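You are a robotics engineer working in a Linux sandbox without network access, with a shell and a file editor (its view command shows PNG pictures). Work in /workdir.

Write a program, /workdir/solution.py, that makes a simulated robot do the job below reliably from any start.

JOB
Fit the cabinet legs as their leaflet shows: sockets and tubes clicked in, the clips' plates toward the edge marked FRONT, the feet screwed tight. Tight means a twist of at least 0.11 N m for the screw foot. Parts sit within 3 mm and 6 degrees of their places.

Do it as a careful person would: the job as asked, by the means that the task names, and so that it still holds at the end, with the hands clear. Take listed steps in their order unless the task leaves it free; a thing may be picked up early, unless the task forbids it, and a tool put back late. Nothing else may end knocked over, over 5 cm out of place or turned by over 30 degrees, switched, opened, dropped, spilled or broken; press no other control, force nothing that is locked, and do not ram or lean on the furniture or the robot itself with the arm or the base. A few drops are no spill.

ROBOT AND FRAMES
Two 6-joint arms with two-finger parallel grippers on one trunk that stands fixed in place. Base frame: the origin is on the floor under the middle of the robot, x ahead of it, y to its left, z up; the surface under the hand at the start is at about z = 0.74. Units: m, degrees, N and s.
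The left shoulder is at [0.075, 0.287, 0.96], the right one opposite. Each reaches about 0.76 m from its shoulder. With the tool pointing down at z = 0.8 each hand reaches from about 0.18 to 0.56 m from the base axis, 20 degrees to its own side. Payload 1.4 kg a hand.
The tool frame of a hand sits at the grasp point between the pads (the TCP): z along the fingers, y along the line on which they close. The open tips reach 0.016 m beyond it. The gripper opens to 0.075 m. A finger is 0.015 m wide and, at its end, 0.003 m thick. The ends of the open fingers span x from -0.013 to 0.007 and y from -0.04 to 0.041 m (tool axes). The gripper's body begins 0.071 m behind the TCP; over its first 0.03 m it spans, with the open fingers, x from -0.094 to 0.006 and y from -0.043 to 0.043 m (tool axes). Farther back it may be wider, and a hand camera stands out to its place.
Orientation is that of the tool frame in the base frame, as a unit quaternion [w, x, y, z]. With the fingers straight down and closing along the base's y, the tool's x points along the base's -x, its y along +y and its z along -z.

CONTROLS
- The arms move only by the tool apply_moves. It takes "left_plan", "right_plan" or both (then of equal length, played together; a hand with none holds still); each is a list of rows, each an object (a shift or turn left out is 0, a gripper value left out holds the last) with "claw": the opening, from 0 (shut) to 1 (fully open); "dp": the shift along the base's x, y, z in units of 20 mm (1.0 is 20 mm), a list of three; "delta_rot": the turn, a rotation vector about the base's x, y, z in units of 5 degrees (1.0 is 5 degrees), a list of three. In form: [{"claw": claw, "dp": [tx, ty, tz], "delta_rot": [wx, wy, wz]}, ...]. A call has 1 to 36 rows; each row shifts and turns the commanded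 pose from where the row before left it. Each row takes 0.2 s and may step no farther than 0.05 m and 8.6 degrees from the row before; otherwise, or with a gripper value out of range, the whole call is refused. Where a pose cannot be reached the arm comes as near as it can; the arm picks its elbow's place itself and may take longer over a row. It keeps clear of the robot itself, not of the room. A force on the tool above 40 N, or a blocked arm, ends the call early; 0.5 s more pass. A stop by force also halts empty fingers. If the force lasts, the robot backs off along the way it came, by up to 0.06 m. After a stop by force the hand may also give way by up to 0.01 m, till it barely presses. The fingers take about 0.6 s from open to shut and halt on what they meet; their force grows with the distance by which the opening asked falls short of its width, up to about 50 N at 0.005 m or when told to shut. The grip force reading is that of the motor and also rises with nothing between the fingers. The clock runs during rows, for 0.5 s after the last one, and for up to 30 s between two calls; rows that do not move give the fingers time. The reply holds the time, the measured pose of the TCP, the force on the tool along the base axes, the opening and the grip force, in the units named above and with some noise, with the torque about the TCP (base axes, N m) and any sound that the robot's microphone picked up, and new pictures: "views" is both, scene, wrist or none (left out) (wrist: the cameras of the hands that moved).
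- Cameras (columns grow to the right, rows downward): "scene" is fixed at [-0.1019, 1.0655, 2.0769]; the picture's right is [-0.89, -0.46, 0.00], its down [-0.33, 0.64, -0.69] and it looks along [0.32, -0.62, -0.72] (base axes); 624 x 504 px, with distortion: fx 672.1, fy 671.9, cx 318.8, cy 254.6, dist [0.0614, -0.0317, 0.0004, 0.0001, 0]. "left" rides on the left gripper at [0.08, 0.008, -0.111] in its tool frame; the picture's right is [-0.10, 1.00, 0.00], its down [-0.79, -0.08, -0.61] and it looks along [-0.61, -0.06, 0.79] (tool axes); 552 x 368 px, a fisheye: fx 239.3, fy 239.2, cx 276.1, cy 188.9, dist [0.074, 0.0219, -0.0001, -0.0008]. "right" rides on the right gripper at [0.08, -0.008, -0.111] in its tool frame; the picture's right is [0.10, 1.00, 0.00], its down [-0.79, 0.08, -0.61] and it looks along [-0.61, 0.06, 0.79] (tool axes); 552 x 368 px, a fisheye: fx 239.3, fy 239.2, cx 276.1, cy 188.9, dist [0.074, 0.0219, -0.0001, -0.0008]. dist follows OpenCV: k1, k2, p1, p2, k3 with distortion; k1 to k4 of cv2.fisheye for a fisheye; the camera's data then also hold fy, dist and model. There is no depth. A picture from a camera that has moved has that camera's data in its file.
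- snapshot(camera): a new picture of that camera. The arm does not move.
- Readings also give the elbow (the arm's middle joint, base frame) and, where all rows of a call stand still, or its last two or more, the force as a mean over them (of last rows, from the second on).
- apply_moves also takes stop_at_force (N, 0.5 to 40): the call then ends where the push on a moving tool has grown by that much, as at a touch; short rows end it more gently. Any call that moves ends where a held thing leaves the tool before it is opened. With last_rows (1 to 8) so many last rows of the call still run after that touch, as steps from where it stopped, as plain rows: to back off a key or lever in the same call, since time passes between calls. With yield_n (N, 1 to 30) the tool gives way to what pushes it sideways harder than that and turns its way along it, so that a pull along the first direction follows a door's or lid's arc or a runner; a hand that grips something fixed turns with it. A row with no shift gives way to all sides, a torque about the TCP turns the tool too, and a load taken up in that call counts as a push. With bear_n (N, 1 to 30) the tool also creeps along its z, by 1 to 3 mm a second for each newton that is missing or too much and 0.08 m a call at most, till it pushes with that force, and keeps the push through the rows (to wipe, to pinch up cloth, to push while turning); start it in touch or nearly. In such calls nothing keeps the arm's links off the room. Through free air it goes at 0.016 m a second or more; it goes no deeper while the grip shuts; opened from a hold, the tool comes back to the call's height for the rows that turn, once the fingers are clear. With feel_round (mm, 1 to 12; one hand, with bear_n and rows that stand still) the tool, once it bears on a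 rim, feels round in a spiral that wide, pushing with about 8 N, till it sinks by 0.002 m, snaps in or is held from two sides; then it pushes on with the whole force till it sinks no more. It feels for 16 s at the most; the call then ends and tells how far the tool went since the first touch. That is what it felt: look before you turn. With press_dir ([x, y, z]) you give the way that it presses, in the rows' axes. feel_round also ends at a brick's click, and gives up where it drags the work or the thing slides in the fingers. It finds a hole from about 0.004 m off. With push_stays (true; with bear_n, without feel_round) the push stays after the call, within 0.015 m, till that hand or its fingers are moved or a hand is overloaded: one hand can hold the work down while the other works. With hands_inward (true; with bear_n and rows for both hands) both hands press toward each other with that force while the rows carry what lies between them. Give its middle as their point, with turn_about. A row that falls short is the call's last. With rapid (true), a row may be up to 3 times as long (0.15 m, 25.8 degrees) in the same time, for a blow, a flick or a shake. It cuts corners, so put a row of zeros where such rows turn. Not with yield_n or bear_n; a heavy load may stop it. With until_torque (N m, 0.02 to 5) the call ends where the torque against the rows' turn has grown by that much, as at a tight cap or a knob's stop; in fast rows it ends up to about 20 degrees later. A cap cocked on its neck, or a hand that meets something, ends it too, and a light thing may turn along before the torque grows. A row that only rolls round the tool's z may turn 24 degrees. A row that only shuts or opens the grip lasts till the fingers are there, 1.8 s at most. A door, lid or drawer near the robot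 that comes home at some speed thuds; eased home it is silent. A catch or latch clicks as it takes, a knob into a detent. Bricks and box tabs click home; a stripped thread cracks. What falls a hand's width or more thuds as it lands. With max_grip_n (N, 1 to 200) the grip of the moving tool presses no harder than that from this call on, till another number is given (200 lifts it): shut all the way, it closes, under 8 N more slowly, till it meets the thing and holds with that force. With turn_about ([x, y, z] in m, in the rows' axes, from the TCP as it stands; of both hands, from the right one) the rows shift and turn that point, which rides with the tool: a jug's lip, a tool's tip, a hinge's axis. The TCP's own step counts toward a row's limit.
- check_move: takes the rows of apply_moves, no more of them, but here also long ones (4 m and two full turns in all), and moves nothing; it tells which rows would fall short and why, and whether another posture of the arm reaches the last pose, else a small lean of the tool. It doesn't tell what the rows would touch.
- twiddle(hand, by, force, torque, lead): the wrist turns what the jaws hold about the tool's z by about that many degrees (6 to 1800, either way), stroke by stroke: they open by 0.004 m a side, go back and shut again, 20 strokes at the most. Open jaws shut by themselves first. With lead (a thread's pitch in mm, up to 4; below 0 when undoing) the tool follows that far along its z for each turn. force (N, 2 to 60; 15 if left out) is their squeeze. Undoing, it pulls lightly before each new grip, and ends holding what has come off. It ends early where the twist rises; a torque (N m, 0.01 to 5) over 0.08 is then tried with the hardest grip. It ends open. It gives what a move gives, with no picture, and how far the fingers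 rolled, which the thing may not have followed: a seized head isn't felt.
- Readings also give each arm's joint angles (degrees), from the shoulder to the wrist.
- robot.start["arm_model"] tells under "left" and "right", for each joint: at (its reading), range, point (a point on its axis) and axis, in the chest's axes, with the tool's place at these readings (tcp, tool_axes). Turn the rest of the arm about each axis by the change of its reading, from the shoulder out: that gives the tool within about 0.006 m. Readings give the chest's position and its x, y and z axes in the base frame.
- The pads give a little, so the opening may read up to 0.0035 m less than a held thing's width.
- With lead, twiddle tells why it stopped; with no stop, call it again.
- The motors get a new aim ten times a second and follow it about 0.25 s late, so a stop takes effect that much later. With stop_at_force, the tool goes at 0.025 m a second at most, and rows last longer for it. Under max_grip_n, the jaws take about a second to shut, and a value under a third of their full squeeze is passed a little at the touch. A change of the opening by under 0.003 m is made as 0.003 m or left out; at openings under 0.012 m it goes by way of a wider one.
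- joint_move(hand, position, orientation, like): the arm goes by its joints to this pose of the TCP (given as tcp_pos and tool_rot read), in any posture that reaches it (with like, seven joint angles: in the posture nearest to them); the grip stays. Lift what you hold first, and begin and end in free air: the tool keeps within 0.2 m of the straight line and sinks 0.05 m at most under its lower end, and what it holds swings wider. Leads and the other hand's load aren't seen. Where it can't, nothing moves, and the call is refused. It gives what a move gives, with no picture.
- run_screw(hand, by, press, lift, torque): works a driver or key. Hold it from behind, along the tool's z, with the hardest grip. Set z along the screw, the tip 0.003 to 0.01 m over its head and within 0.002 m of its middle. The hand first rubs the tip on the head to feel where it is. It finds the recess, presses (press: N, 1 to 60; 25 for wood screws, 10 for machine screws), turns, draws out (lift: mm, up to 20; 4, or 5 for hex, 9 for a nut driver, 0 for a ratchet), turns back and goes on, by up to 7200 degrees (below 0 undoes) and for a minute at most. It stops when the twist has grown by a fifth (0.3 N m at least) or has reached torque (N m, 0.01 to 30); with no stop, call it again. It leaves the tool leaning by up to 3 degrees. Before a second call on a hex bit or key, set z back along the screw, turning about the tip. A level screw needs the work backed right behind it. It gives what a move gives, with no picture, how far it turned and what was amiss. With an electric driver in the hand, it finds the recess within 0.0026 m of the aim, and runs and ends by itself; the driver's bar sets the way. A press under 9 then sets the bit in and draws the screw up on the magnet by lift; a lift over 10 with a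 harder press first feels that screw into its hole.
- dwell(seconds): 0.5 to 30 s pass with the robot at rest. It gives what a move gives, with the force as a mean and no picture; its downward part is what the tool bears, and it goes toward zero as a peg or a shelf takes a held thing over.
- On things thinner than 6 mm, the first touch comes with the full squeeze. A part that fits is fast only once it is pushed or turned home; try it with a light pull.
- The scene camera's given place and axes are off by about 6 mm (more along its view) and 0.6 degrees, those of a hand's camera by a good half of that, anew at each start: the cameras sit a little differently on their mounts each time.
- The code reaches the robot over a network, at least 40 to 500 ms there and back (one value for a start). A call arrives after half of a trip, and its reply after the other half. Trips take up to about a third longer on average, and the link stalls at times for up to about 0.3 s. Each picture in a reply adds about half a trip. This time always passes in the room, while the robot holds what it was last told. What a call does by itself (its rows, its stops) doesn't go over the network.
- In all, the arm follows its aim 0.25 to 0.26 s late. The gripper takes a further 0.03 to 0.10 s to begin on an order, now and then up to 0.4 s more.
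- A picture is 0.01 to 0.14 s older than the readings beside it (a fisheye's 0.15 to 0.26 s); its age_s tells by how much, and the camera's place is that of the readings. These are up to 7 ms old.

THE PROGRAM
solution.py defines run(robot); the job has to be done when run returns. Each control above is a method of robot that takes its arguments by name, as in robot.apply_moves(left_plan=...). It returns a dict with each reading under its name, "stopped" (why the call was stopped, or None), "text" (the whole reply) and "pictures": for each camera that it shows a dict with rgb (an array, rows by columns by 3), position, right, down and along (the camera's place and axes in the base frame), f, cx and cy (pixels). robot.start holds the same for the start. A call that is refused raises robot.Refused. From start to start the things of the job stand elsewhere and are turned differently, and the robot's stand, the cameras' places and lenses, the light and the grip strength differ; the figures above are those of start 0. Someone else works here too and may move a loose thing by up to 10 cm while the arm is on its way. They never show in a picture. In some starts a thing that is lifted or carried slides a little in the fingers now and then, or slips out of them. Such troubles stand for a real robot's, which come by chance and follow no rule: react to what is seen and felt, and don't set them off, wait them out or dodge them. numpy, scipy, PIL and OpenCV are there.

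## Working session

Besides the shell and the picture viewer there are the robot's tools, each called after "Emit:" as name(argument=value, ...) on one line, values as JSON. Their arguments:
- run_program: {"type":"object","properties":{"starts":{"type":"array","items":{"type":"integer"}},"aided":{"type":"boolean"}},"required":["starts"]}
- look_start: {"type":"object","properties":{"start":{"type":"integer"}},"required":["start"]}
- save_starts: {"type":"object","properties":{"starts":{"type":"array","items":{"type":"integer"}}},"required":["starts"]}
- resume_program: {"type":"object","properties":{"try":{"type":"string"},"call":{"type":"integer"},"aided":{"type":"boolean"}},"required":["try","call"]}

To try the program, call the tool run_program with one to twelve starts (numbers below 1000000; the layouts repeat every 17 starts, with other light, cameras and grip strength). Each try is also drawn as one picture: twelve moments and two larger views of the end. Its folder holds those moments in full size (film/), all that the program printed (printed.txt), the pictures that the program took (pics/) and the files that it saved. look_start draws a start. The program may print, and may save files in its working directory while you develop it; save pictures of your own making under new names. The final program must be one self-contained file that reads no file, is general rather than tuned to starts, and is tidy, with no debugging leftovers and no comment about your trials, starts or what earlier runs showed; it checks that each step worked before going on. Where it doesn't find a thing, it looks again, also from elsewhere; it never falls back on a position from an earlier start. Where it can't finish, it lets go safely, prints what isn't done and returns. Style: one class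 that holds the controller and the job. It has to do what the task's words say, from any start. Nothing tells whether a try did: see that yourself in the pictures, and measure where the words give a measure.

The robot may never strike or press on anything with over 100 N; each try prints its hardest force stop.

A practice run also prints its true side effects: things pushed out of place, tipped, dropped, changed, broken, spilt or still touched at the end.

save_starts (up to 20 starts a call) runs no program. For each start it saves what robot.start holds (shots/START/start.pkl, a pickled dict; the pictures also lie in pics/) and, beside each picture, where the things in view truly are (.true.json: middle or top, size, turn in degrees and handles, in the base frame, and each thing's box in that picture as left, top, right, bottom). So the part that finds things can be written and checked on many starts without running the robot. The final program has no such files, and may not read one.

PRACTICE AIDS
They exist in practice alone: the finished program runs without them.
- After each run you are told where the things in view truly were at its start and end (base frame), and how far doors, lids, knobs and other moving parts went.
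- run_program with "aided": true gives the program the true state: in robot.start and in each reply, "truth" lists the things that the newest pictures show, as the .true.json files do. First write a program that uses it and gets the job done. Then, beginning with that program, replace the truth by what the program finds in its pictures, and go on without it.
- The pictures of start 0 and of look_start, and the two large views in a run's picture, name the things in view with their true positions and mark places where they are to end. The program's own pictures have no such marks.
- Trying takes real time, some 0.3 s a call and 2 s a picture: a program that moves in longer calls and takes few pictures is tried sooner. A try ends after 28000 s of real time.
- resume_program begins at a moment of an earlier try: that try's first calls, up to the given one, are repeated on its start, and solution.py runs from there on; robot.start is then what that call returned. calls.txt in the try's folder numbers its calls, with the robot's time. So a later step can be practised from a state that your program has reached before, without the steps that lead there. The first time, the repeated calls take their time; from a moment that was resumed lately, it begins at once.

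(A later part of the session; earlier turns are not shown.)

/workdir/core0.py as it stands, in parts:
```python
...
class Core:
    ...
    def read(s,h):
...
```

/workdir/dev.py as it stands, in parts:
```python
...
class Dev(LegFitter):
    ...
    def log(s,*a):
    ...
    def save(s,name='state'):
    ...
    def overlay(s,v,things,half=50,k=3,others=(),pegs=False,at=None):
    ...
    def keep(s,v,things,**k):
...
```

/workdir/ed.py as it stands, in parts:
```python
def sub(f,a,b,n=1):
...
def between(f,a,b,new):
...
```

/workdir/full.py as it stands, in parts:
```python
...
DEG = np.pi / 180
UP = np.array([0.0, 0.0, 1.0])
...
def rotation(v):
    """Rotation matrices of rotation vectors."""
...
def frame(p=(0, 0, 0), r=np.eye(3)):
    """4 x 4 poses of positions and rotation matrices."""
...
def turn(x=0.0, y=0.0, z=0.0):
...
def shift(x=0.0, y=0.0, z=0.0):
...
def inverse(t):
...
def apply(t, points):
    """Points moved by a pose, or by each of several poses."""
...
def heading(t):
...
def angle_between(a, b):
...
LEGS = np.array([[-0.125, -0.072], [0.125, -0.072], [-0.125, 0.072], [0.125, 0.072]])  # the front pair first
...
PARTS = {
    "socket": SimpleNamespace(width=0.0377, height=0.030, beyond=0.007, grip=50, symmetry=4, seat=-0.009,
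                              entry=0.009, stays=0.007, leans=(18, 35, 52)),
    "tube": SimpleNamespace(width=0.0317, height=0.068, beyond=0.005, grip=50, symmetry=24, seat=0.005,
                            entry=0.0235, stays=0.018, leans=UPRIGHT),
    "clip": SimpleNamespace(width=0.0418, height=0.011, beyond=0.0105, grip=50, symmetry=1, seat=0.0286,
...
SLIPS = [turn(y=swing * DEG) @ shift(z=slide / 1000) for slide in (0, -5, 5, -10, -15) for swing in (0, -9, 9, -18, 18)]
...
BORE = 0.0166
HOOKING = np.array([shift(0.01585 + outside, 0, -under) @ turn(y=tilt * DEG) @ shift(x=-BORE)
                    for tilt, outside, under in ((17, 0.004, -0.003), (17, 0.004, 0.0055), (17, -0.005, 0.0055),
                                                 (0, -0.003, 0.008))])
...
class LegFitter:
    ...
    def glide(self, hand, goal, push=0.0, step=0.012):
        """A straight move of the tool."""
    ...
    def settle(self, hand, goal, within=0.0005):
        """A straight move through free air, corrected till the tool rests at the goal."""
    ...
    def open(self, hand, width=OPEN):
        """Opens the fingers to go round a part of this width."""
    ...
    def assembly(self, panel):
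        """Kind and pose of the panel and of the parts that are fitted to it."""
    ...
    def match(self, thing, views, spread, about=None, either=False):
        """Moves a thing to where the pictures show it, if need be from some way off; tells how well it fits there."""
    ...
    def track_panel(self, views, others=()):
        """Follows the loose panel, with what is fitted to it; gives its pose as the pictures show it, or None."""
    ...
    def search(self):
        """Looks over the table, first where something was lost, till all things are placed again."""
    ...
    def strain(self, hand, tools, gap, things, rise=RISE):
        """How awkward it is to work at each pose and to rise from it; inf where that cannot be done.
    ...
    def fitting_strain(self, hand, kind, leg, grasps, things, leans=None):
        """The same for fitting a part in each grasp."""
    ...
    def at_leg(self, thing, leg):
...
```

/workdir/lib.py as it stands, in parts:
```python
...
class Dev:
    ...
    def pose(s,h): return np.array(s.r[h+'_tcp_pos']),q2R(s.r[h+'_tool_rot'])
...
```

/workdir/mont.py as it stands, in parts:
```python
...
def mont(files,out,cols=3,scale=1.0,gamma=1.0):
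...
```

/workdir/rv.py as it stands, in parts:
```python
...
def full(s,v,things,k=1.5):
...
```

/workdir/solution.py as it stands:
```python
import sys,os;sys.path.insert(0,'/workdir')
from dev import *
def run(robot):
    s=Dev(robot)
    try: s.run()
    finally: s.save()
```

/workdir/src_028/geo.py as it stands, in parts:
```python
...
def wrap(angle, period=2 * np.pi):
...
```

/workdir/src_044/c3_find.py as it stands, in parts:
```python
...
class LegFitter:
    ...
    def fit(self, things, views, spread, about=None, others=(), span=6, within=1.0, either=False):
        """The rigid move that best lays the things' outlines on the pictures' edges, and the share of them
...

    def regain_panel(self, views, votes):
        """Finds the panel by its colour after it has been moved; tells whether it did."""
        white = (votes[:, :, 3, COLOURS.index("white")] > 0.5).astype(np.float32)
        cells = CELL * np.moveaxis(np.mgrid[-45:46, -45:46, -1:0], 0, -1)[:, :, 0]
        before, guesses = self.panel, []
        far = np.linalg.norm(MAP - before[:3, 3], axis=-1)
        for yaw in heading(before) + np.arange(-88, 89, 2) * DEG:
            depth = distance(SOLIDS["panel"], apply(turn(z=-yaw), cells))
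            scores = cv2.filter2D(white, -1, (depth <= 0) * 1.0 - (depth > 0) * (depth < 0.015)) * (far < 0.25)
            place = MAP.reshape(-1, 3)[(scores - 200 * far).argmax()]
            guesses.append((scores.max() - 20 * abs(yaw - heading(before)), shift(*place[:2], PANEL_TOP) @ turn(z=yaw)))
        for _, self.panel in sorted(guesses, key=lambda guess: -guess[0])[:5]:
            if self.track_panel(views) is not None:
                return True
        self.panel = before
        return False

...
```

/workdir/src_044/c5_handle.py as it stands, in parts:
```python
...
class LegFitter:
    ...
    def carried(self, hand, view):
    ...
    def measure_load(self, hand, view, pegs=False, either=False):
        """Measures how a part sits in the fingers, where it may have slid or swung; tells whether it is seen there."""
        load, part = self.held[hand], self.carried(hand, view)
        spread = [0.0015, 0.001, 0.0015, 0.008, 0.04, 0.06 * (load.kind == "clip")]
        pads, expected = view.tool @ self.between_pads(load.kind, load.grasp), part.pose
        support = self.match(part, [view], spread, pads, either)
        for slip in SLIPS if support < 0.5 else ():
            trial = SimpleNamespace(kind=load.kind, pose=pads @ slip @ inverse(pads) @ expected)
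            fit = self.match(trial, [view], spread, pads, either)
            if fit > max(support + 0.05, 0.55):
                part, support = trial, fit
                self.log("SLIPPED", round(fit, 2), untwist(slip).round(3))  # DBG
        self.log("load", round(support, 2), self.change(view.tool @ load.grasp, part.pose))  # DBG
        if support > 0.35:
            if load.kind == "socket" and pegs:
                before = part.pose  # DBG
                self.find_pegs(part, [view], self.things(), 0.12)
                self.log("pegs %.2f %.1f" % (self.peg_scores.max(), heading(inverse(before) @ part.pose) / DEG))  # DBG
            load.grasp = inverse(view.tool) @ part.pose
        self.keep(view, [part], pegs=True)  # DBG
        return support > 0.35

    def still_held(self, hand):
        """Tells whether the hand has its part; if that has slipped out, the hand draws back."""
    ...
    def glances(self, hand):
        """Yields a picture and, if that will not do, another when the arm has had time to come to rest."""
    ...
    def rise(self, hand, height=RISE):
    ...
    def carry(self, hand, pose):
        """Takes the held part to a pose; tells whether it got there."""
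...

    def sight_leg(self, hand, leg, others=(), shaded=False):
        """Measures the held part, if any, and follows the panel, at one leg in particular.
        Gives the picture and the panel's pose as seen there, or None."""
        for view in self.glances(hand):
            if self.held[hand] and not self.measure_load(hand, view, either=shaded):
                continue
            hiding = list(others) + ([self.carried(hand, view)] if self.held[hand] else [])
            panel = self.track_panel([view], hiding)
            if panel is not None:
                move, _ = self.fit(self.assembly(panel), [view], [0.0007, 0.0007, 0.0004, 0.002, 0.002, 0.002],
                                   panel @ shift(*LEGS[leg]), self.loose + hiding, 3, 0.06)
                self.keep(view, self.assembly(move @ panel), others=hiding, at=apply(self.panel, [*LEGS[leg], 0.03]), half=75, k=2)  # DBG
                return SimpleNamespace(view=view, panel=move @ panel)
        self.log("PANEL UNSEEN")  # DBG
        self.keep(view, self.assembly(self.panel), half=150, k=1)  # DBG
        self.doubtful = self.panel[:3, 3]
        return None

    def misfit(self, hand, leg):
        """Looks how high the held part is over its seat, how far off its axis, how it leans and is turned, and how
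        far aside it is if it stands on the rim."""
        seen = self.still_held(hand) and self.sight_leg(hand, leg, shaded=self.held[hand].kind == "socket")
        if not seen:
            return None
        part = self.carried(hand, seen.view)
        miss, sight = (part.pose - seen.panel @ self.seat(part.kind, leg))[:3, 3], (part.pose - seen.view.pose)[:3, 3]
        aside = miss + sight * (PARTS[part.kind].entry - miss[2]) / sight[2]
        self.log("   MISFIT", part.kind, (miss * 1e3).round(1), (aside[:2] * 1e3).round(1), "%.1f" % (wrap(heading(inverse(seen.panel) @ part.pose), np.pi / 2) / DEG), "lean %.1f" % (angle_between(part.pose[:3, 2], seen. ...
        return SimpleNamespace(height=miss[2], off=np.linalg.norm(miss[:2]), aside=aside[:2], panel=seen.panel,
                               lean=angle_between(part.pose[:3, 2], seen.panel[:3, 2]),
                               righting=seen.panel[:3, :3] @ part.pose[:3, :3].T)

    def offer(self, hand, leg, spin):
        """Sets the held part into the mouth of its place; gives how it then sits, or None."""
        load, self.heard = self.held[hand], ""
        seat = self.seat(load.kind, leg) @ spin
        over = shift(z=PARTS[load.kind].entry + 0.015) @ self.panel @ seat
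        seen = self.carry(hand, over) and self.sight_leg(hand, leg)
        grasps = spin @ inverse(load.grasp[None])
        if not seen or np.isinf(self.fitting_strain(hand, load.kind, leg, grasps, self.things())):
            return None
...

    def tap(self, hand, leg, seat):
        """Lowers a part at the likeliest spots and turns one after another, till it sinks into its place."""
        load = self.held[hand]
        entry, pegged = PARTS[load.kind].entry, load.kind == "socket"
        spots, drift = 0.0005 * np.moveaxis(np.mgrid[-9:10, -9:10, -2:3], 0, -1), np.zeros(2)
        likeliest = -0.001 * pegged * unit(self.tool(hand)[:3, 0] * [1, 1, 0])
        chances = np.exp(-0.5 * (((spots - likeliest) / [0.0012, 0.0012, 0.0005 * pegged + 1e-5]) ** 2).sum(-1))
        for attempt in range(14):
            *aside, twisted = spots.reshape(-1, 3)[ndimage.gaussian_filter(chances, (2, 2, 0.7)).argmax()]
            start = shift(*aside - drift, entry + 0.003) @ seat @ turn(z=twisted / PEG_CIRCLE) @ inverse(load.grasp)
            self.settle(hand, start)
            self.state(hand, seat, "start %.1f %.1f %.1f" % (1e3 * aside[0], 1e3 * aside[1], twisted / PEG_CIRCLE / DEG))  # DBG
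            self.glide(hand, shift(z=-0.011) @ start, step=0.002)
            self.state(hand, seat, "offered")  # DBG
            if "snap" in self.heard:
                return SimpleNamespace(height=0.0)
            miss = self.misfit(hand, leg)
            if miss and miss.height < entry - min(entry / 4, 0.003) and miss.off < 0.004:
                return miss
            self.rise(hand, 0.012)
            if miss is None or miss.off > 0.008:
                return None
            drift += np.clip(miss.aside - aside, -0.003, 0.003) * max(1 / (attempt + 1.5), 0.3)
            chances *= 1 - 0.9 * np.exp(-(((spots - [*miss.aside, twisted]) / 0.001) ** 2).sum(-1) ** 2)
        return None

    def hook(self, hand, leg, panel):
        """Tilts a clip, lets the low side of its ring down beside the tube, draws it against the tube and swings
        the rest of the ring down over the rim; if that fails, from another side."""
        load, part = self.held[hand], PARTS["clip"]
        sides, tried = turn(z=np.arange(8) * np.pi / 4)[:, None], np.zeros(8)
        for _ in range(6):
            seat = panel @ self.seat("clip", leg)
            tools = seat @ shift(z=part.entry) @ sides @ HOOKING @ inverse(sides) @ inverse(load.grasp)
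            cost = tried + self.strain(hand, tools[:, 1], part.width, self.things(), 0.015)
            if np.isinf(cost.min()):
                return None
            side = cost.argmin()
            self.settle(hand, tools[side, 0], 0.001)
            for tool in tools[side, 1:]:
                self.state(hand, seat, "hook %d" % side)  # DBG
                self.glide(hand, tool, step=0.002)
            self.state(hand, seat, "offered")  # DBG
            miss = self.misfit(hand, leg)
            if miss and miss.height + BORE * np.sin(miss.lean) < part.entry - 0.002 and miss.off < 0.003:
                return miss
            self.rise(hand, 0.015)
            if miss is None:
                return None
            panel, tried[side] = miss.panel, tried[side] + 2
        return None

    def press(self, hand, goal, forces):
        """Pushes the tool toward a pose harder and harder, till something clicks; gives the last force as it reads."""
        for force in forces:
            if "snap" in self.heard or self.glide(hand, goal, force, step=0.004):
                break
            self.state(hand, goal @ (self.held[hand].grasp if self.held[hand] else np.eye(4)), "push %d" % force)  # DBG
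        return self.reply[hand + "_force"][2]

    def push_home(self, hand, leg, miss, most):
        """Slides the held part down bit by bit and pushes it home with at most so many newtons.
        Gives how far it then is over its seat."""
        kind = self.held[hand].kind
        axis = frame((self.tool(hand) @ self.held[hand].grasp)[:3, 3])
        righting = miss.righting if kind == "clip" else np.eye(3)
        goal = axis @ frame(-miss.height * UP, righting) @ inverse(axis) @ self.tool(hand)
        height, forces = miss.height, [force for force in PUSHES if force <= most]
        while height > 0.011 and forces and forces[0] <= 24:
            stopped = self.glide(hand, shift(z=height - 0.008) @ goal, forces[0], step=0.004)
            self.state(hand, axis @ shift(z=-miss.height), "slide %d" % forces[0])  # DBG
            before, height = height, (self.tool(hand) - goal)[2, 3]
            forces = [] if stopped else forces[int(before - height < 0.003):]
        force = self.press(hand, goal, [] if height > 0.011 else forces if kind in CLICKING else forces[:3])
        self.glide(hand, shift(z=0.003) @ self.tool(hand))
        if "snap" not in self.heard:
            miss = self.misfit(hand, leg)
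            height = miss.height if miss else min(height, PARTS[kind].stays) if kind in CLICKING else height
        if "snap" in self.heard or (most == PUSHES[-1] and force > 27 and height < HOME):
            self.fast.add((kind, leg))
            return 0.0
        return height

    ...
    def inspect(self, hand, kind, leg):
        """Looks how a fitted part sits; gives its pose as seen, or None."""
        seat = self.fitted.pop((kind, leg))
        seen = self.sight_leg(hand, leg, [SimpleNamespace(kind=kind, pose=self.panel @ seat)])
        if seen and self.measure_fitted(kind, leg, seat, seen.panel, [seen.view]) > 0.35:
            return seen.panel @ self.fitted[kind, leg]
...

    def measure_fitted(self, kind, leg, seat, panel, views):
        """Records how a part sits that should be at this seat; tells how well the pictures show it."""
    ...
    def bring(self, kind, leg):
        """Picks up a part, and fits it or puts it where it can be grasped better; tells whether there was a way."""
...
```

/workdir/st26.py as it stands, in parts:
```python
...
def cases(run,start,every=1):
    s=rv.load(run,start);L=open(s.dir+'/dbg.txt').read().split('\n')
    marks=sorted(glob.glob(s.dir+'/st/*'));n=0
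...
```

```bash
cd /workdir; cat > st27.py <<'E'
from st26 import *
Dev.log=lambda *a:None
ims=[]
for start in map(int,sys.argv[1:]):
    for s,v,leg,panel,Ct,u,tilt,mis in cases('044',start,1):
        if Ct[2,3]<.07: continue
        c=SimpleNamespace(kind='clip',pose=panel@Ct);s.match(c,[v],[.0015,.0015,.0015,.01,.01,.04])
        base=panel@shift(*LEGS[leg]);A=s.assembly(panel)
        stack=[t for t in A[1:] if np.linalg.norm((t.pose-base)[:2,3])<.01];rest=[t for t in A if not any(t is x for x in stack)]
        row=[]
        for span in(5,9):
            move,sup=s.fit(stack,[v],[.0003,.0003,.0003,.03,.03,0],base,rest+[c],span)
            top=apply(inverse(base)@move@base,[0,0,.089])[:2]*1e3;row+=[top.round(1),round(sup,2)]
        true=(u[:2]-LEGS[leg])*1e3*89/47
        print(start,v.call,'mis ' if mis else 'over','tilt',tilt,'true',true.round(1),*row,s.fitted_by[1][3:5].round(3))
        if not mis and len(ims)<12: ims.append(s.overlay(v,[SimpleNamespace(kind=t.kind,pose=move@t.pose) for t in stack[::-1]],others=[c],half=60,k=2.5))
import mont;mont.mont(ims,'pics/m.png',4)
E
python3 st27.py 86 84 85 | awk '/over/ || NR%5==0' | cut -c1-130
```

```text
86 369 over tilt 0 true [1.  4.4] [-0.1  0. ] 0.68 [-0.1 -0. ] 0.68 [0.005 0.004]
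86 401 over tilt 0 true [2.  0.7] [0.2 0.4] 0.77 [0.1 0.4] 0.77 [0.006 0.004]
86 412 mis  tilt 1 true [0.2 0.8] [-0.3  0.6] 0.71 [-0.3  0.6] 0.71 [0.007 0.004]
86 440 over tilt 1 true [ 0.1 -1.1] [-0.1  0.1] 0.72 [-0.1  0. ] 0.71 [0.006 0.004]
86 482 mis  tilt 1 true [0.3 2.7] [-0.3  2.8] 0.71 [-0.3  2.8] 0.71 [0.007 0.004]
86 507 over tilt 1 true [ 3.8 -1.3] [ 1.  -0.2] 0.73 [ 1.  -0.2] 0.74 [0.005 0.004]
86 529 mis  tilt 5 true [-7.2  5. ] [-0.3 -0.4] 0.53 [-2.2  0. ] 0.53 [0.01  0.013]
86 555 over tilt 3 true [-3.7 -0.9] [-3. -2.] 0.66 [-3.1 -2. ] 0.67 [0.014 0.009]
86 564 mis  tilt 3 true [-3.8 -2.8] [-1.5 -1.3] 0.53 [-3.  -1.7] 0.55 [0.006 0.011]
86 597 mis  tilt 3 true [-5.6 -0.8] [-0.5  1.5] 0.5 [-4.5 -1.2] 0.68 [0.008 0.005]
86 615 over tilt 3 true [-3.7 -0.9] [-3.8  0.6] 0.71 [-3.8  0.5] 0.69 [0.006 0.004]
86 639 mis  tilt 4 true [-3.3  6.7] [-1.2  1.8] 0.5 [-3.4  4.3] 0.63 [0.011 0.004]
86 655 over tilt 2 true [-1.8 -1. ] [-2.1 -0.3] 0.71 [-2.1 -0.3] 0.7 [0.006 0.004]
86 671 mis  tilt 3 true [-5.6 -0.8] [-3.  -0.4] 0.51 [-0.7  1.4] 0.52 [0.017 0.019]
86 716 over tilt 2 true [-1.5  4.7] [-1.   0.5] 0.7 [-1.   0.5] 0.7 [0.005 0.004]
86 753 mis  tilt 4 true [-5.6 -0.8] [-2.5  1.6] 0.63 [-4.5 -1.1] 0.62 [0.011 0.009]
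86 764 over tilt 2 true [2.2 4.5] [1.8 2.4] 0.69 [1.8 2.4] 0.69 [0.004 0.003]
86 786 mis  tilt 4 true [-5.2  6.8] [0.3 0.7] 0.4 [-0.5  2.9] 0.38 [0.01 0.01]
86 827 over tilt 3 true [2.3 6.4] [1.7 4.4] 0.74 [1.7 4.4] 0.74 [0.006 0.004]
86 833 mis  tilt 3 true [5.9 2.4] [1.1 0.9] 0.49 [4.  1.5] 0.67 [0.008 0.004]
86 867 mis  tilt 4 true [5.9 2.4] [-0.8  1.1] 0.53 [-0.7  1.6] 0.54 [0.009 0.005]
86 870 over tilt 3 true [5.9 2.4] [4.5 1.8] 0.61 [4.8 1.7] 0.69 [0.006 0.003]
84 335 over tilt 0 true [-0.   1.9] [0.  0.1] 0.69 [0.  0.1] 0.69 [0.004 0.003]
84 341 mis  tilt 1 true [-0.   1.9] [-0.3  0.3] 0.73 [-0.3  0.3] 0.73 [0.005 0.003]
84 415 over tilt 0 true [0.  3.8] [-0.1  0. ] 0.69 [-0.1  0. ] 0.68 [0.005 0.004]
84 449 mis  tilt 3 true [5.7 1.9] [ 2.8 -0.2] 0.47 [3.7 0. ] 0.52 [0.009 0.007]
84 459 over tilt 3 true [5.7 0. ] [1.9 0.5] 0.62 [ 2.6 -0.7] 0.62 [0.011 0.005]
84 478 mis  tilt 2 true [-1.9  0. ] [-0.2 -0.5] 0.55 [-0.2 -0.5] 0.55 [0.009 0.005]
84 522 over tilt 4 true [ 3.8 -1.9] [ 1.2 -1.8] 0.42 [ 2.4 -4.7] 0.59 [0.01  0.004]
84 527 mis  tilt 4 true [5.7 0. ] [0.2 0.1] 0.37 [ 0.9 -0.4] 0.39 [0.009 0.007]
84 561 mis  tilt 5 true [ 3.8 -1.9] [ 0.7 -1.6] 0.33 [ 2.  -3.4] 0.34 [0.011 0.011]
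84 564 over tilt 4 true [ 3.8 -1.9] [ 1.5 -2.2] 0.39 [ 3.8 -3.4] 0.56 [0.012 0.005]
84 621 over tilt 3 true [ 5. -1.] [1.2 0.5] 0.55 [ 3.3 -4.1] 0.73 [0.005 0.004]
84 628 mis  tilt 3 true [ 5. -1.] [0.  1.1] 0.43 [0.4 1.3] 0.41 [0.009 0.008]
84 664 mis  tilt 2 true [-2.7  0.5] [-2.2 -1.5] 0.62 [-1.8 -1. ] 0.49 [0.01  0.011]
84 667 over tilt 2 true [-2.7  0.5] [-1.9 -1.6] 0.67 [-2.1 -1.6] 0.7 [0.004 0.004]
84 691 mis  tilt 0 true [1.1 0.7] [-0.1 -0.3] 0.62 [-0.1 -0.3] 0.61 [0.004 0.004]
85 363 over tilt 0 true [0.5 1.7] [ 0.4 -0.2] 0.65 [ 0.4 -0.2] 0.65 [0.007 0.005]
85 390 mis  tilt 2 true [-3.6  2.8] [-1.4  0.5] 0.58 [-1.4  0.5] 0.56 [0.009 0.008]
85 406 over tilt 3 true [4.6 0.6] [ 1.8 -0.1] 0.47 [2.2 0. ] 0.49 [0.009 0.015]
85 424 mis  tilt 2 true [-1.  -0.5] [-0.8 -2.9] 0.67 [-0.8 -2.9] 0.67 [0.006 0.005]
85 475 over tilt 2 true [4.2 2.4] [3.2 0.3] 0.65 [3.2 0.2] 0.65 [0.005 0.005]
85 508 over tilt 0 true [-0.5  2.9] [ 0.  -0.2] 0.67 [ 0.  -0.3] 0.66 [0.006 0.004]
85 528 mis  tilt 2 true [-2.3  2.5] [-1.2 -3. ] 0.71 [-1.2 -3. ] 0.71 [0.006 0.005]
85 552 over tilt 3 true [-3.4  8.1] [-1.8  2.4] 0.63 [-1.8  2.4] 0.63 [0.007 0.005]
85 557 mis  tilt 2 true [-3.1  6.2] [-1.4  1.5] 0.6 [-1.4  1.4] 0.61 [0.01  0.007]
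```

View /workdir/pics/m.png

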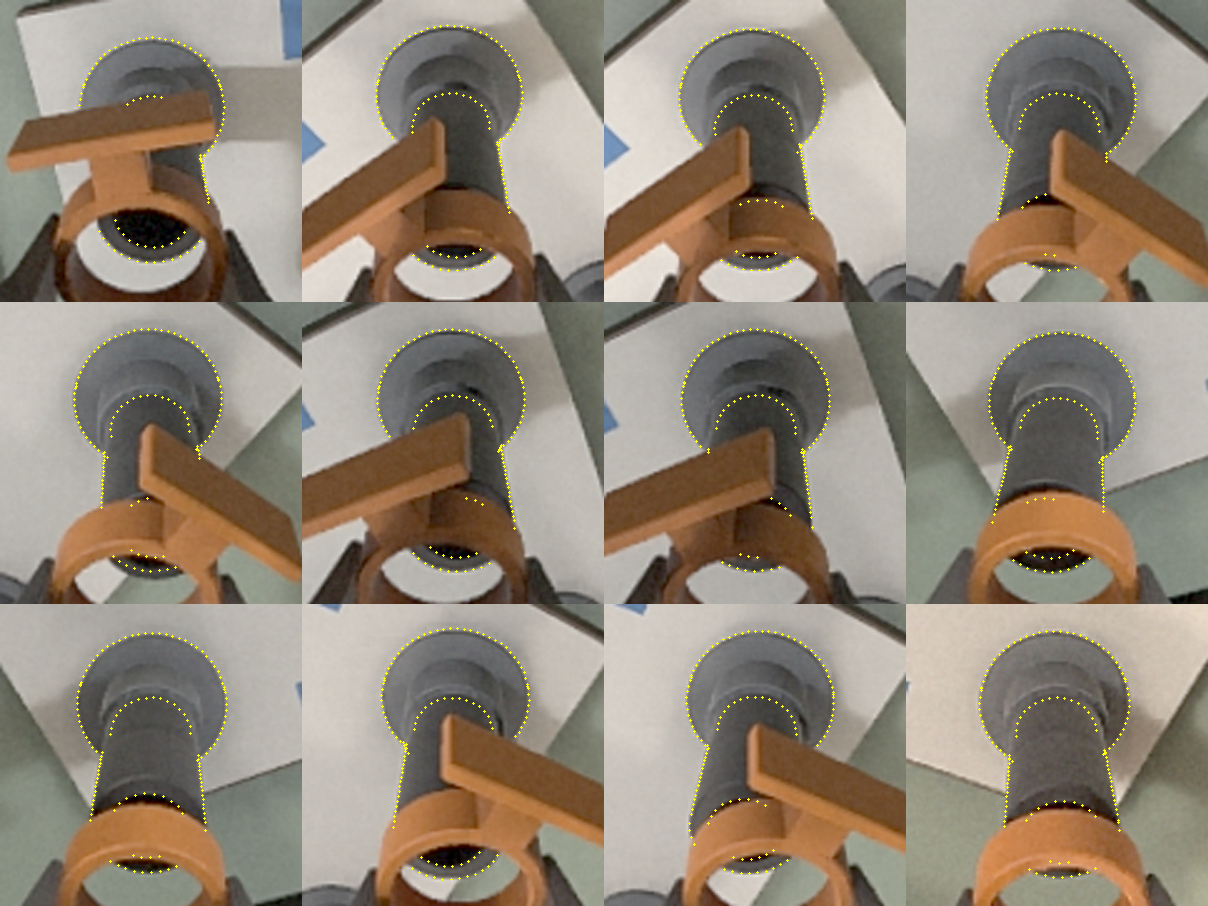

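```bash
cd /workdir; cat ed.py; cat > e1.py <<'E'
from ed import *
sub('src/c3_find.py','''    def regain_panel(self''','''    def track_leg(self, panel, leg, views, others=()):
        """A push from the side can leave a leg leaning. Gives the panel's frame tilted with the leg about its foot."""
        if ("tube", leg) not in self.fitted:
            return panel
        base, things, found = panel @ shift(*LEGS[leg]), self.assembly(panel), []
        stack = [thing for thing in things[1:] if self.at_leg(thing, leg)]
        others = [thing for thing in things[1:] if not self.at_leg(thing, leg)] + self.loose + list(others)
        for lean in [np.zeros(3)] + list(apply(turn(z=np.arange(6) * np.pi / 3), [0.055, 0, 0])):
            guess = base @ frame(r=rotation(lean)) @ inverse(base)
            move, support = self.fit([SimpleNamespace(kind=thing.kind, pose=guess @ thing.pose) for thing in stack],
                                     views, [0.0003, 0.0003, 0.0003, 0.03, 0.03, 0], base, others)
            found.append((support - 0.03 * lean.any(), move @ guess @ panel))
        support, tilted = max(found, key=lambda result: result[0])
        self.log("leg", round(support, 2), (apply(inverse(panel) @ tilted, [*LEGS[leg], 0.089])[:2] - LEGS[leg]).round(4) * 1e3)  # DBG
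        return tilted if support > 0.4 else panel

    def regain_panel(self''')
E
python3 e1.py; python3 build.py; cat > st27.py <<'E'
from st26 import *
Dev.log=lambda *a:None
ims=[];t=0;n=0
for start in map(int,sys.argv[1:]):
    for s,v,leg,panel,Ct,u,tilt,mis in cases('044',start,1):
        if Ct[2,3]<.07 or mis: continue
        c=SimpleNamespace(kind='clip',pose=panel@Ct);s.match(c,[v],[.0015,.0015,.0015,.01,.01,.04])
        t-=time.time();T=s.track_leg(panel,leg,[v],[c]);t+=time.time();n+=1
        top=(apply(inverse(panel)@T,[*LEGS[leg],.089])[:2]-LEGS[leg])*1e3
        true=(u[:2]-LEGS[leg])*1e3*89/47
        print(start,v.call,'tilt',tilt,'est %.1f'%(angle_between(T[:3,2],panel[:3,2])/DEG),'true',true.round(1),top.round(1))
        if tilt>1 and len(ims)<12: ims.append(s.overlay(v,[t for t in s.assembly(T)[:0:-1] if s.at_leg(t,leg)],others=[c],half=60,k=2.5))
import mont;mont.mont(ims,'pics/m.png',4);print(t/n)
E
python3 st27.py 86 84 85 83 87 88 89
```

```text
def sub(f,a,b,n=1):
    f='/workdir/'+f;s=open(f).read(); assert s.count(a)>=1,(f,a); assert n==0 or s.count(a)==1,(f,a,s.count(a)); open(f,'w').write(s.replace(a,b))
def between(f,a,b,new):
    f='/workdir/'+f;s=open(f).read(); i=s.index(a); j=s.index(b,i+1) if b else len(s); open(f,'w').write(s[:i]+new+s[j:])Traceback (most recent call last):
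  File "/workdir/st27.py", line 8, in <module>
    t-=time.time();T=s.track_leg(panel,leg,[v],[c]);t+=time.time();n+=1
                     ~~~~~~~~~~~^^^^^^^^^^^^^^^^^^^
  File "/workdir/full.py", line 1381, in track_leg
    move, support = self.fit([SimpleNamespace(kind=thing.kind, pose=guess @ thing.pose) for thing in stack],
                    ~~~~~~~~^^^^^^^^^^^^^^^^^^^^^^^^^^^^^^^^^^^^^^^^^^^^^^^^^^^^^^^^^^^^^^^^^^^^^^^^^^^^^^^^
                             views, [0.0003, 0.0003, 0.0003, 0.03, 0.03, 0], base, others)
                             ^^^^^^^^^^^^^^^^^^^^^^^^^^^^^^^^^^^^^^^^^^^^^^^^^^^^^^^^^^^^^
  File "/workdir/full.py", line 1121, in fit
    contours = [(i, COLOUR[thing.kind], *self.contour(view, thing, moved + list(others)))
                                         ~~~~~~~~~~~~^^^^^^^^^^^^^^^^^^^^^^^^^^^^^^^^^^^
  File "/workdir/full.py", line 1095, in contour
    points, along, away, inner = outline(solids, RINGS.get(thing.kind, []), apply(inverse(thing.pose), eye), step)
                                 ~~~~~~~^^^^^^^^^^^^^^^^^^^^^^^^^^^^^^^^^^^^^^^^^^^^^^^^^^^^^^^^^^^^^^^^^^^^^^^^^^
  File "/workdir/full.py", line 314, in outline
    keep = (side * (radial * (eye - points)).sum(1) > 0) != (cap * (eye[2] - z) > 0)
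                              ~~~~^~~~~~~~
ValueError: operands could not be broadcast together with shapes (6,6,3) (72,3) 
```

View /workdir/pics/m.png

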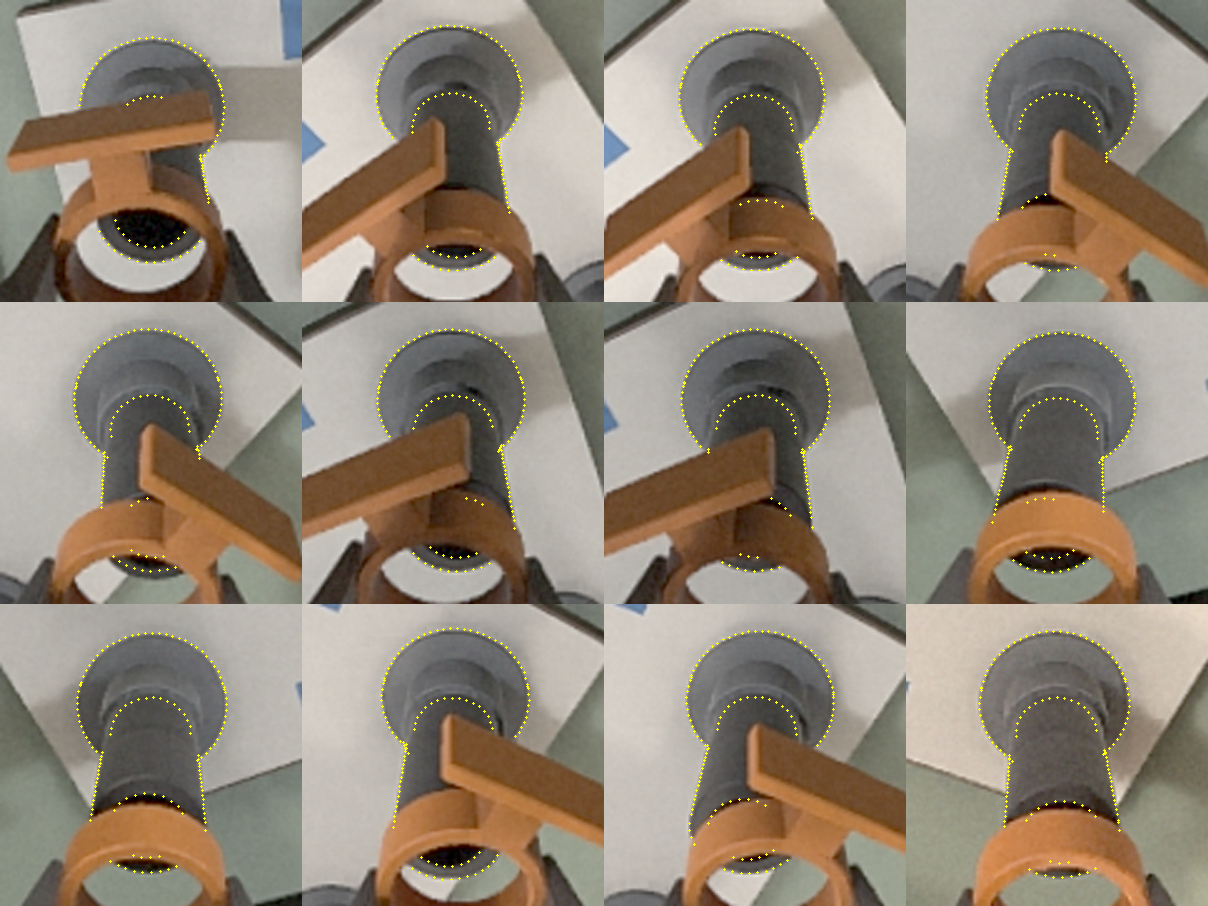

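```bash
cd /workdir; sed -n 1,75p src/geo.py | grep -A7 -E "^def (apply|turn|twist|rotation|shift|blend)"; cat > e1.py <<'E'
from ed import *
sub('src/c3_find.py','''        for lean in [np.zeros(3)] + list(apply(turn(z=np.arange(6) * np.pi / 3), [0.055, 0, 0])):
            guess = base @ frame(r=rotation(lean)) @ inverse(base)
''','''        for lean in np.vstack([np.zeros(3), 0.055 * turn(z=np.arange(6) * np.pi / 3)[:, :3, 0]]):
            guess = base @ frame(r=rotation(lean)) @ inverse(base)
''')
E
python3 e1.py; python3 build.py; python3 st27.py 86 84 85 83 87 88 89
```

```text
def rotation(v):
    """Rotation matrices of rotation vectors."""
    v = np.asarray(v, float)
    angle = np.linalg.norm(v, axis=-1)[..., None, None] + 1e-12
    k = np.zeros(v.shape[:-1] + (3, 3))
    k[..., 0, 1], k[..., 0, 2], k[..., 1, 2] = -v[..., 2], v[..., 1], -v[..., 0]
    k = k - np.swapaxes(k, -1, -2)
    return np.eye(3) + np.sin(angle) / angle * k + (1 - np.cos(angle)) / angle ** 2 * (k @ k)
--
def turn(x=0.0, y=0.0, z=0.0):
    return frame(r=rotation(np.stack(np.broadcast_arrays(x, y, z), -1)))


def shift(x=0.0, y=0.0, z=0.0):
    return frame(np.stack(np.broadcast_arrays(x, y, z), -1))


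def inverse(t):
    r = np.swapaxes(t[..., :3, :3], -1, -2)
    return frame(-(r @ t[..., :3, 3:])[..., 0], r)

--
def apply(t, points):
    """Points moved by a pose, or by each of several poses."""
    if t.ndim == 2:
        return np.asarray(points) @ t[:3, :3].T + t[:3, 3]
    return np.asarray(points) @ np.swapaxes(t[..., :3, :3], -1, -2) + t[..., None, :3, 3]


def twist(v):
    v = np.asarray(v, float)
    return frame(v[..., :3], rotation(v[..., 3:]))


def untwist(t):
86 369 tilt 0 est 0.2 true [1.  4.4] [-0.2  0.1]
86 401 tilt 0 est 0.3 true [2.  0.7] [0.2 0.4]
86 440 tilt 1 est 0.1 true [ 0.1 -1.1] [-0.1  0.1]
86 507 tilt 1 est 0.7 true [ 3.8 -1.3] [ 1.  -0.1]
86 555 tilt 3 est 2.7 true [-3.7 -0.9] [-2.4 -3.3]
86 615 tilt 3 est 2.5 true [-3.7 -0.9] [-3.8  0.6]
86 655 tilt 2 est 1.4 true [-1.8 -1. ] [-2.1 -0.3]
86 716 tilt 2 est 0.8 true [-1.5  4.7] [-1.   0.5]
86 764 tilt 2 est 2.0 true [2.2 4.5] [1.8 2.4]
86 827 tilt 3 est 2.9 true [2.3 6.4] [1.7 4.4]
86 870 tilt 3 est 3.2 true [5.9 2.4] [4.8 1.9]
84 335 tilt 0 est 0.1 true [-0.   1.9] [0.1 0.1]
84 415 tilt 0 est 0.2 true [0.  3.8] [-0.1  0. ]
84 459 tilt 3 est 3.4 true [5.7 0. ] [ 4.  -3.9]
84 522 tilt 4 est 4.2 true [ 3.8 -1.9] [ 2.2 -6.3]
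84 564 tilt 4 est 4.9 true [ 3.8 -1.9] [ 2.9 -7.4]
84 621 tilt 3 est 3.5 true [ 5. -1.] [ 3.6 -4.3]
84 667 tilt 2 est 1.6 true [-2.7  0.5] [-2.  -1.7]
85 363 tilt 0 est 0.4 true [0.5 1.7] [ 0.5 -0. ]
85 406 tilt 3 est 3.1 true [4.6 0.6] [4.7 1. ]
85 475 tilt 2 est 1.8 true [4.2 2.4] [3.2 0.4]
85 508 tilt 0 est 0.3 true [-0.5  2.9] [ 0.1 -0. ]
85 552 tilt 3 est 1.8 true [-3.4  8.1] [-1.8  2.4]
83 427 tilt 0 est 0.2 true [-1.   2.6] [0.2 0.1]
83 472 tilt 1 est 0.4 true [-1.6  2.8] [0.4 0.3]
87 356 tilt 0 est 0.2 true [-0.6  2.9] [0.2 0.3]
87 386 tilt 0 est 0.2 true [ 0.5 -0.6] [ 0.2 -0. ]
88 415 tilt 1 est 0.3 true [-0.1  3.2] [0.  0.1]
88 449 tilt 0 est 0.1 true [0.6 2.9] [-0.1 -0. ]
89 406 tilt 0 est 0.2 true [-0.  0.] [-0.  0.]
89 452 tilt 0 est 0.5 true [0.  3.8] [0.1 0.3]
0.09472377069534794
```

```bash
cd /workdir; cat > st28.py <<'E'
import sys,glob,re,pickle;sys.path.insert(0,'/workdir')
from dev import *
for d in sorted(glob.glob('runs/0[34]*')):
    try: L=open(d+'/dbg.txt').read().split('\n')
    except Exception: continue
    kind=''
    for i,l in enumerate(L):
        m=re.search(r'plan (\w+)|RESEAT (\w+)',l)
        if m: kind=m[1] or m[2]
        if 'SLIPPED' in l and 'SLIPPED' not in L[i+1]:
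            nxt=[x for x in L[i+2:i+60] if ' load ' in x][:1];prev=[x for x in L[max(i-60,0):i] if ' load ' in x][-1:]
            print(d[5:],kind,re.sub(r' +',' ',L[i+1]),'|prev',[x.split()[3] for x in prev],'|next',[' '.join(x.split()[3:]) for x in nxt],'MISFIT'*any('MISFIT' in x for x in L[i:i+6] if x.split()[:1]==l.split()[:1]))
E
python3 st28.py | cut -c1-170
```

```text
044_start87 clip #393 807s load 0.56 5.2 -0.1 -6.8 -0.7 -12.7 0.5 |prev ['0.41'] |next [] MISFIT
```

```bash
cd /workdir; cat > e1.py <<'E'
from ed import *
f='src/c5_handle.py'
sub(f,'for slip in SLIPS if support < 0.5 else ():','for slip in SLIPS if support < 0.4 else ():')
sub(f,'if fit > max(support + 0.05, 0.55):','if fit > max(support, 0.55):')
between(f,'    def sight_leg(','    def tap(','''    def sight_leg(self, hand, leg, others=(), shaded=False):
        """Measures the held part, if any, and follows the panel, at one leg in particular.
        Gives the picture, the panel's pose as seen there and the same tilted with the leg; or None."""
        for view in self.glances(hand):
            if self.held[hand] and not self.measure_load(hand, view, either=shaded):
                continue
            hiding = list(others) + ([self.carried(hand, view)] if self.held[hand] else [])
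            panel = self.track_panel([view], hiding)
            if panel is not None:
                move, _ = self.fit(self.assembly(panel), [view], [0.0007, 0.0007, 0.0004, 0.002, 0.002, 0.002],
                                   panel @ shift(*LEGS[leg]), self.loose + hiding, 3, 0.06)
                tilted = self.track_leg(move @ panel, leg, [view], hiding)
                self.keep(view, self.assembly(tilted)[::-1], others=hiding, at=apply(self.panel, [*LEGS[leg], 0.03]), half=75, k=2)  # DBG
                return SimpleNamespace(view=view, panel=move @ panel, tilted=tilted)
        self.log("PANEL UNSEEN")  # DBG
        self.keep(view, self.assembly(self.panel), half=150, k=1)  # DBG
        self.doubtful = self.panel[:3, 3]
        return None

    def misfit(self, hand, leg):
        """Looks how high the held part is over its seat, how far off its axis, how it leans, and how far aside it
        is if it stands on the rim; and what move would take it home. A push cannot have drawn it out of the fingers."""
        if not self.still_held(hand):
            return None
        before = self.held[hand].grasp
        seen = self.sight_leg(hand, leg, shaded=self.held[hand].kind == "socket")
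        if not seen:
            return None
        part, axis = self.carried(hand, seen.view), seen.tilted[:3, 2]
        seat = seen.tilted @ self.seat(part.kind, leg)
        miss, sight = (part.pose - seat)[:3, 3], (part.pose - seen.view.pose)[:3, 3]
        height = max(miss @ axis, (seen.view.tool @ before - seat)[:3, 3] @ axis - 0.0015)
        aside = miss + sight * (PARTS[part.kind].entry - miss[2]) / sight[2] - PARTS[part.kind].entry * axis
        self.log("   MISFIT", part.kind, (miss * 1e3).round(1), "%.1f" % (height * 1e3), (aside[:2] * 1e3).round(1), "%.1f" % (wrap(heading(inverse(seen.panel) @ part.pose), np.pi / 2) / DEG), "lean %.1f" % (angle_between(part.pose[:3, 2], axis) / DEG))  # DBG
        return SimpleNamespace(height=height, off=np.linalg.norm(np.cross(miss, axis)), aside=aside[:2],
                               lean=angle_between(part.pose[:3, 2], axis),
                               homing=frame(-height * axis, seen.panel[:3, :3] @ part.pose[:3, :3].T
                                            if part.kind == "clip" else np.eye(3)))

    def present(self, hand, leg, spin):
        """Holds the part over its place; gives the place as seen from there, or None if it cannot be reached."""
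        load = self.held[hand]
        seat = self.seat(load.kind, leg) @ spin
        over = shift(z=PARTS[load.kind].entry + 0.015) @ self.panel @ seat
        seen = self.carry(hand, over) and self.sight_leg(hand, leg)
        grasps = spin @ inverse(load.grasp[None])
        if not seen or np.isinf(self.fitting_strain(hand, load.kind, leg, grasps, self.things())):
            return None
        return seen.tilted @ seat

    def offer(self, hand, leg, spin):
        """Sets the held part into the mouth of its place; gives how it then sits, or None."""
        self.heard = ""
        if self.held[hand].kind == "clip":
            return self.hook(hand, leg)
        seat = self.present(hand, leg, spin)
        return None if seat is None else self.tap(hand, leg, seat)

''')
between(f,'    def hook(','    def press(','''    def hook(self, hand, leg):
        """Tilts a clip, lets the low side of its ring down beside the tube, draws it against the tube and swings
        the rest of the ring down over the rim; if that fails, from another side."""
        load, part = self.held[hand], PARTS["clip"]
        sides, tried = turn(z=np.arange(8) * np.pi / 4)[:, None], np.zeros(8)
        tried = getattr(self, "shun", tried)  # DBG
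        for _ in range(getattr(self, "hooks", 6)):
            seat = self.present(hand, leg, np.eye(4))
            if seat is None:
                return None
            tools = seat @ shift(z=part.entry) @ sides @ HOOKING @ inverse(sides) @ inverse(load.grasp)
            cost = tried + self.strain(hand, tools[:, 1], part.width, self.things(), 0.015)
            if np.isinf(cost.min()):
                return None
            side = cost.argmin()
            self.side = side  # DBG
            self.settle(hand, tools[side, 0], 0.001)
            for tool in tools[side, 1:]:
                self.state(hand, seat, "hook %d" % side)  # DBG
                self.glide(hand, tool, step=0.002)
            self.state(hand, seat, "offered")  # DBG
            miss = self.misfit(hand, leg)
            if miss and miss.height + BORE * np.sin(miss.lean) < part.entry - 0.002 and miss.off < 0.005:
                return miss
            self.rise(hand, 0.015)
            if miss is None:
                return None
            tried[side] += 2
        return None

''')
sub(f,'''        righting = miss.righting if kind == "clip" else np.eye(3)
        goal = axis @ frame(-miss.height * UP, righting) @ inverse(axis) @ self.tool(hand)
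''','''        goal = axis @ miss.homing @ inverse(axis) @ self.tool(hand)
''')
sub(f,'self.measure_fitted(kind, leg, seat, seen.panel, [seen.view]) > 0.35:','self.measure_fitted(kind, leg, seat, seen.tilted, [seen.view]) > 0.35:')
E
python3 e1.py; python3 build.py
cat > drv_hook.py <<'E'
import sys,os,glob;sys.path.insert(0,'/workdir')
from dev import *
def stages(S): return np.array([shift(0.01585+o/1e3,0,-u/1e3)@turn(y=t*DEG)@shift(x=-BORE)@turn(z=w*DEG) for t,o,u,w in S])
V=dict(
 B=((17,4,-3,0),(17,4,3.5,0),(17,-4,3.5,0),(8,-4,5,0),(0,-3,8,0)),
 C=((17,4,-3,-12),(17,4,4.5,-12),(17,-4,4.5,12),(8,-4,6,-12),(0,-3,8,12)),
 D=((25,4,-3,0),(25,4,5,0),(25,-4,5,0),(12,-4,6,0),(0,-3,8,0)),
 A=((17,4,-3,0),(17,4,5.5,0),(17,-5,5.5,0),(0,-3,8,0)))
N=32
def state(robot):
    n=os.getcwd().split('start')[-1].split('_')[0]
    for f in sorted(glob.glob('/workdir/runs/044_start%s/st/*clip*.pkl'%n)):
        if abs(pickle.load(open(f,'rb'))['reply']['time_s']-robot.start['time_s'])<3: return f
def run(robot):
    f=state(robot)
    s=Dev.load(robot,f);leg=int(f[-5]);s.record=[];res={k:'' for k in V}
    class Done(Exception): pass
    def install(hand,leg,spin):
        for n in range(N):
            if not s.held[hand]: break
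            k=list(V)[n%len(V)];full.HOOKING=stages(V[k])
            s.shun=100.*((np.arange(8)-3*(n//len(V)))%8);s.side=None;s.hooks=1
            miss=s.offer(hand,leg,spin)
            if s.side is None: res[k]+='?';continue
            C,U=[min([t for t in s.now if w in t['name']],key=lambda t:np.linalg.norm(np.array(t['centre'])-s.tool(hand)[:3,3]),default=None) for w in('clip','tube')]
            fw=np.arctan2(*(-s.tool(hand)[1::-1,0]));d=(heading(s.panel)+s.side*np.pi/4-fw)
            s.log('RESULT',k,'side',s.side,'rel %d'%(wrap(d)/DEG),miss is not None,U and U['tilt']);res[k]+='+' if miss else '-'
            if miss: s.rise(hand,0.025)
        raise Done
    s.install=install
    try:
        for _ in range(3): s.bring('clip',leg)
    except Done: print(res)
    finally: del s.install;s.save()
E
cp drv_hook.py solution.py; ls runs/044_start8[45]/st | grep clip
```

```text
0324_clip1.pkl
0386_clip0.pkl
0401_clip0.pkl
0512_clip0.pkl
0611_clip0.pkl
0353_clip0.pkl
0464_clip0.pkl
0495_clip1.pkl
```

Emit:
resume_program(try="044_start86", call=390, aided=true)

```text
start 86: the program ran to its end; ended at 1198 s after 317 calls; force stops 0; side effects: wl clip0 is still touched; picture: runs/045_start86/film.png
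truly, at the start (base frame, m): cabinet floor panel middle [0.417, -0.089, 0.749], turned -87.0 degrees; plinth clip middle [0.295, 0.212, 0.751], turned -85.0 degrees; plinth clip middle [0.274, 0.149, 0.751], turned -97.0 degrees; leg socket middle [0.544, 0.226, 0.759], turned -81.0 degrees; leg tube middle [0.458, 0.151, 0.756], turned 69.0 degrees; screw foot middle [0.639, -0.388, 0.759], turned -161.0 degrees; leg socket middle [0.53, -0.432, 0.759], turned -87.0 degrees; leg tube middle [0.458, 0.224, 0.782], turned -116.0 degrees; screw foot middle [0.514, -0.521, 0.759], turned -59.0 degrees; leg socket middle [0.548, 0.137, 0.759], turned -78.0 degrees; leg tube middle [0.378, 0.139, 0.782], turned -76.0 degrees; screw foot middle [0.287, -0.324, 0.759], turned 110.0 degrees; leg socket middle [0.527, -0.341, 0.759], turned -64.0 degrees; leg tube middle [0.361, 0.21, 0.756], turned -124.0 degrees; screw foot middle [0.277, -0.442, 0.759], turned -87.0 degrees; thick pine block middle [0.395, -0.38, 0.753], turned -90.0 degrees
truly, at the end (base frame, m): cabinet floor panel middle [0.418, -0.089, 0.749], turned -87.0 degrees; plinth clip middle [0.335, 0.029, 0.877], turned -87.0 degrees; plinth clip middle [0.346, -0.219, 0.797], turned -87.0 degrees; leg socket middle [0.34, 0.031, 0.768], turned -177.0 degrees; leg tube middle [0.341, 0.031, 0.805], turned 138.0 degrees; screw foot middle [0.639, -0.388, 0.759], turned -161.0 degrees; leg socket middle [0.354, -0.218, 0.767], turned 3.0 degrees; leg tube middle [0.484, 0.039, 0.805], turned -67.0 degrees; screw foot middle [0.514, -0.521, 0.759], turned -59.0 degrees; leg socket middle [0.484, 0.039, 0.767], turned -177.0 degrees; leg tube middle [0.498, -0.21, 0.805], turned -146.0 degrees; screw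 foot middle [0.287, -0.324, 0.759], turned 110.0 degrees; leg socket middle [0.498, -0.21, 0.767], turned -177.0 degrees; leg tube middle [0.354, -0.218, 0.805], turned 93.0 degrees; screw foot middle [0.277, -0.442, 0.759], turned -87.0 degrees; green lever breaker middle [0.375, -0.59, 0.778], turned -93.0 degrees
{'B': '+++++++-', 'C': '++++++++', 'D': '+++-++++', 'A': '-++-+--+'}
```

```bash
cd /workdir; grep RESULT runs/045_start86/dbg.txt | awk '{printf "%s:%s:%s:%s ",$4,$8,substr($9,1,1),$10}'; python3 - <<'E'
import re
s=open('/workdir/drv_hook.py').read()
s=re.sub(r' D=.*\n A=.*\n',' E=((20,4,-3,-12),(20,4,4,-12),(20,-3,4,12),(10,-3,5,-12),(0,-2,8,12)))\n',s).replace('N=32','N=30')
open('/workdir/drv_hook.py','w').write(s)
E
cp drv_hook.py solution.py; head -9 solution.py
```

```text
B:-59:T:0 C:-70:T:0 D:-58:T:1 A:-58:F:1 B:76:T:0 C:65:T:0 D:76:T:1 A:75:T:1 B:-148:T:1 C:-160:T:0 D:-148:T:0 A:-149:T:0 B:-14:T:0 C:-24:T:0 D:30:F:1 A:-13:F:1 B:121:T:0 C:109:T:0 D:121:T:1 A:121:T:1 B:-103:T:0 C:-115:T:0 D:-103:T:0 A:-103:F:0 B:31:T:0 C:19:T:0 D:31:T:1 A:31:F:1 B:166:F:1 C:155:T:1 D:166:T:1 A:166:T:1 import sys,os,glob;sys.path.insert(0,'/workdir')
from dev import *
def stages(S): return np.array([shift(0.01585+o/1e3,0,-u/1e3)@turn(y=t*DEG)@shift(x=-BORE)@turn(z=w*DEG) for t,o,u,w in S])
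V=dict(
 B=((17,4,-3,0),(17,4,3.5,0),(17,-4,3.5,0),(8,-4,5,0),(0,-3,8,0)),
 C=((17,4,-3,-12),(17,4,4.5,-12),(17,-4,4.5,12),(8,-4,6,-12),(0,-3,8,12)),
 E=((20,4,-3,-12),(20,4,4,-12),(20,-3,4,12),(10,-3,5,-12),(0,-2,8,12)))
N=30
def state(robot):
```

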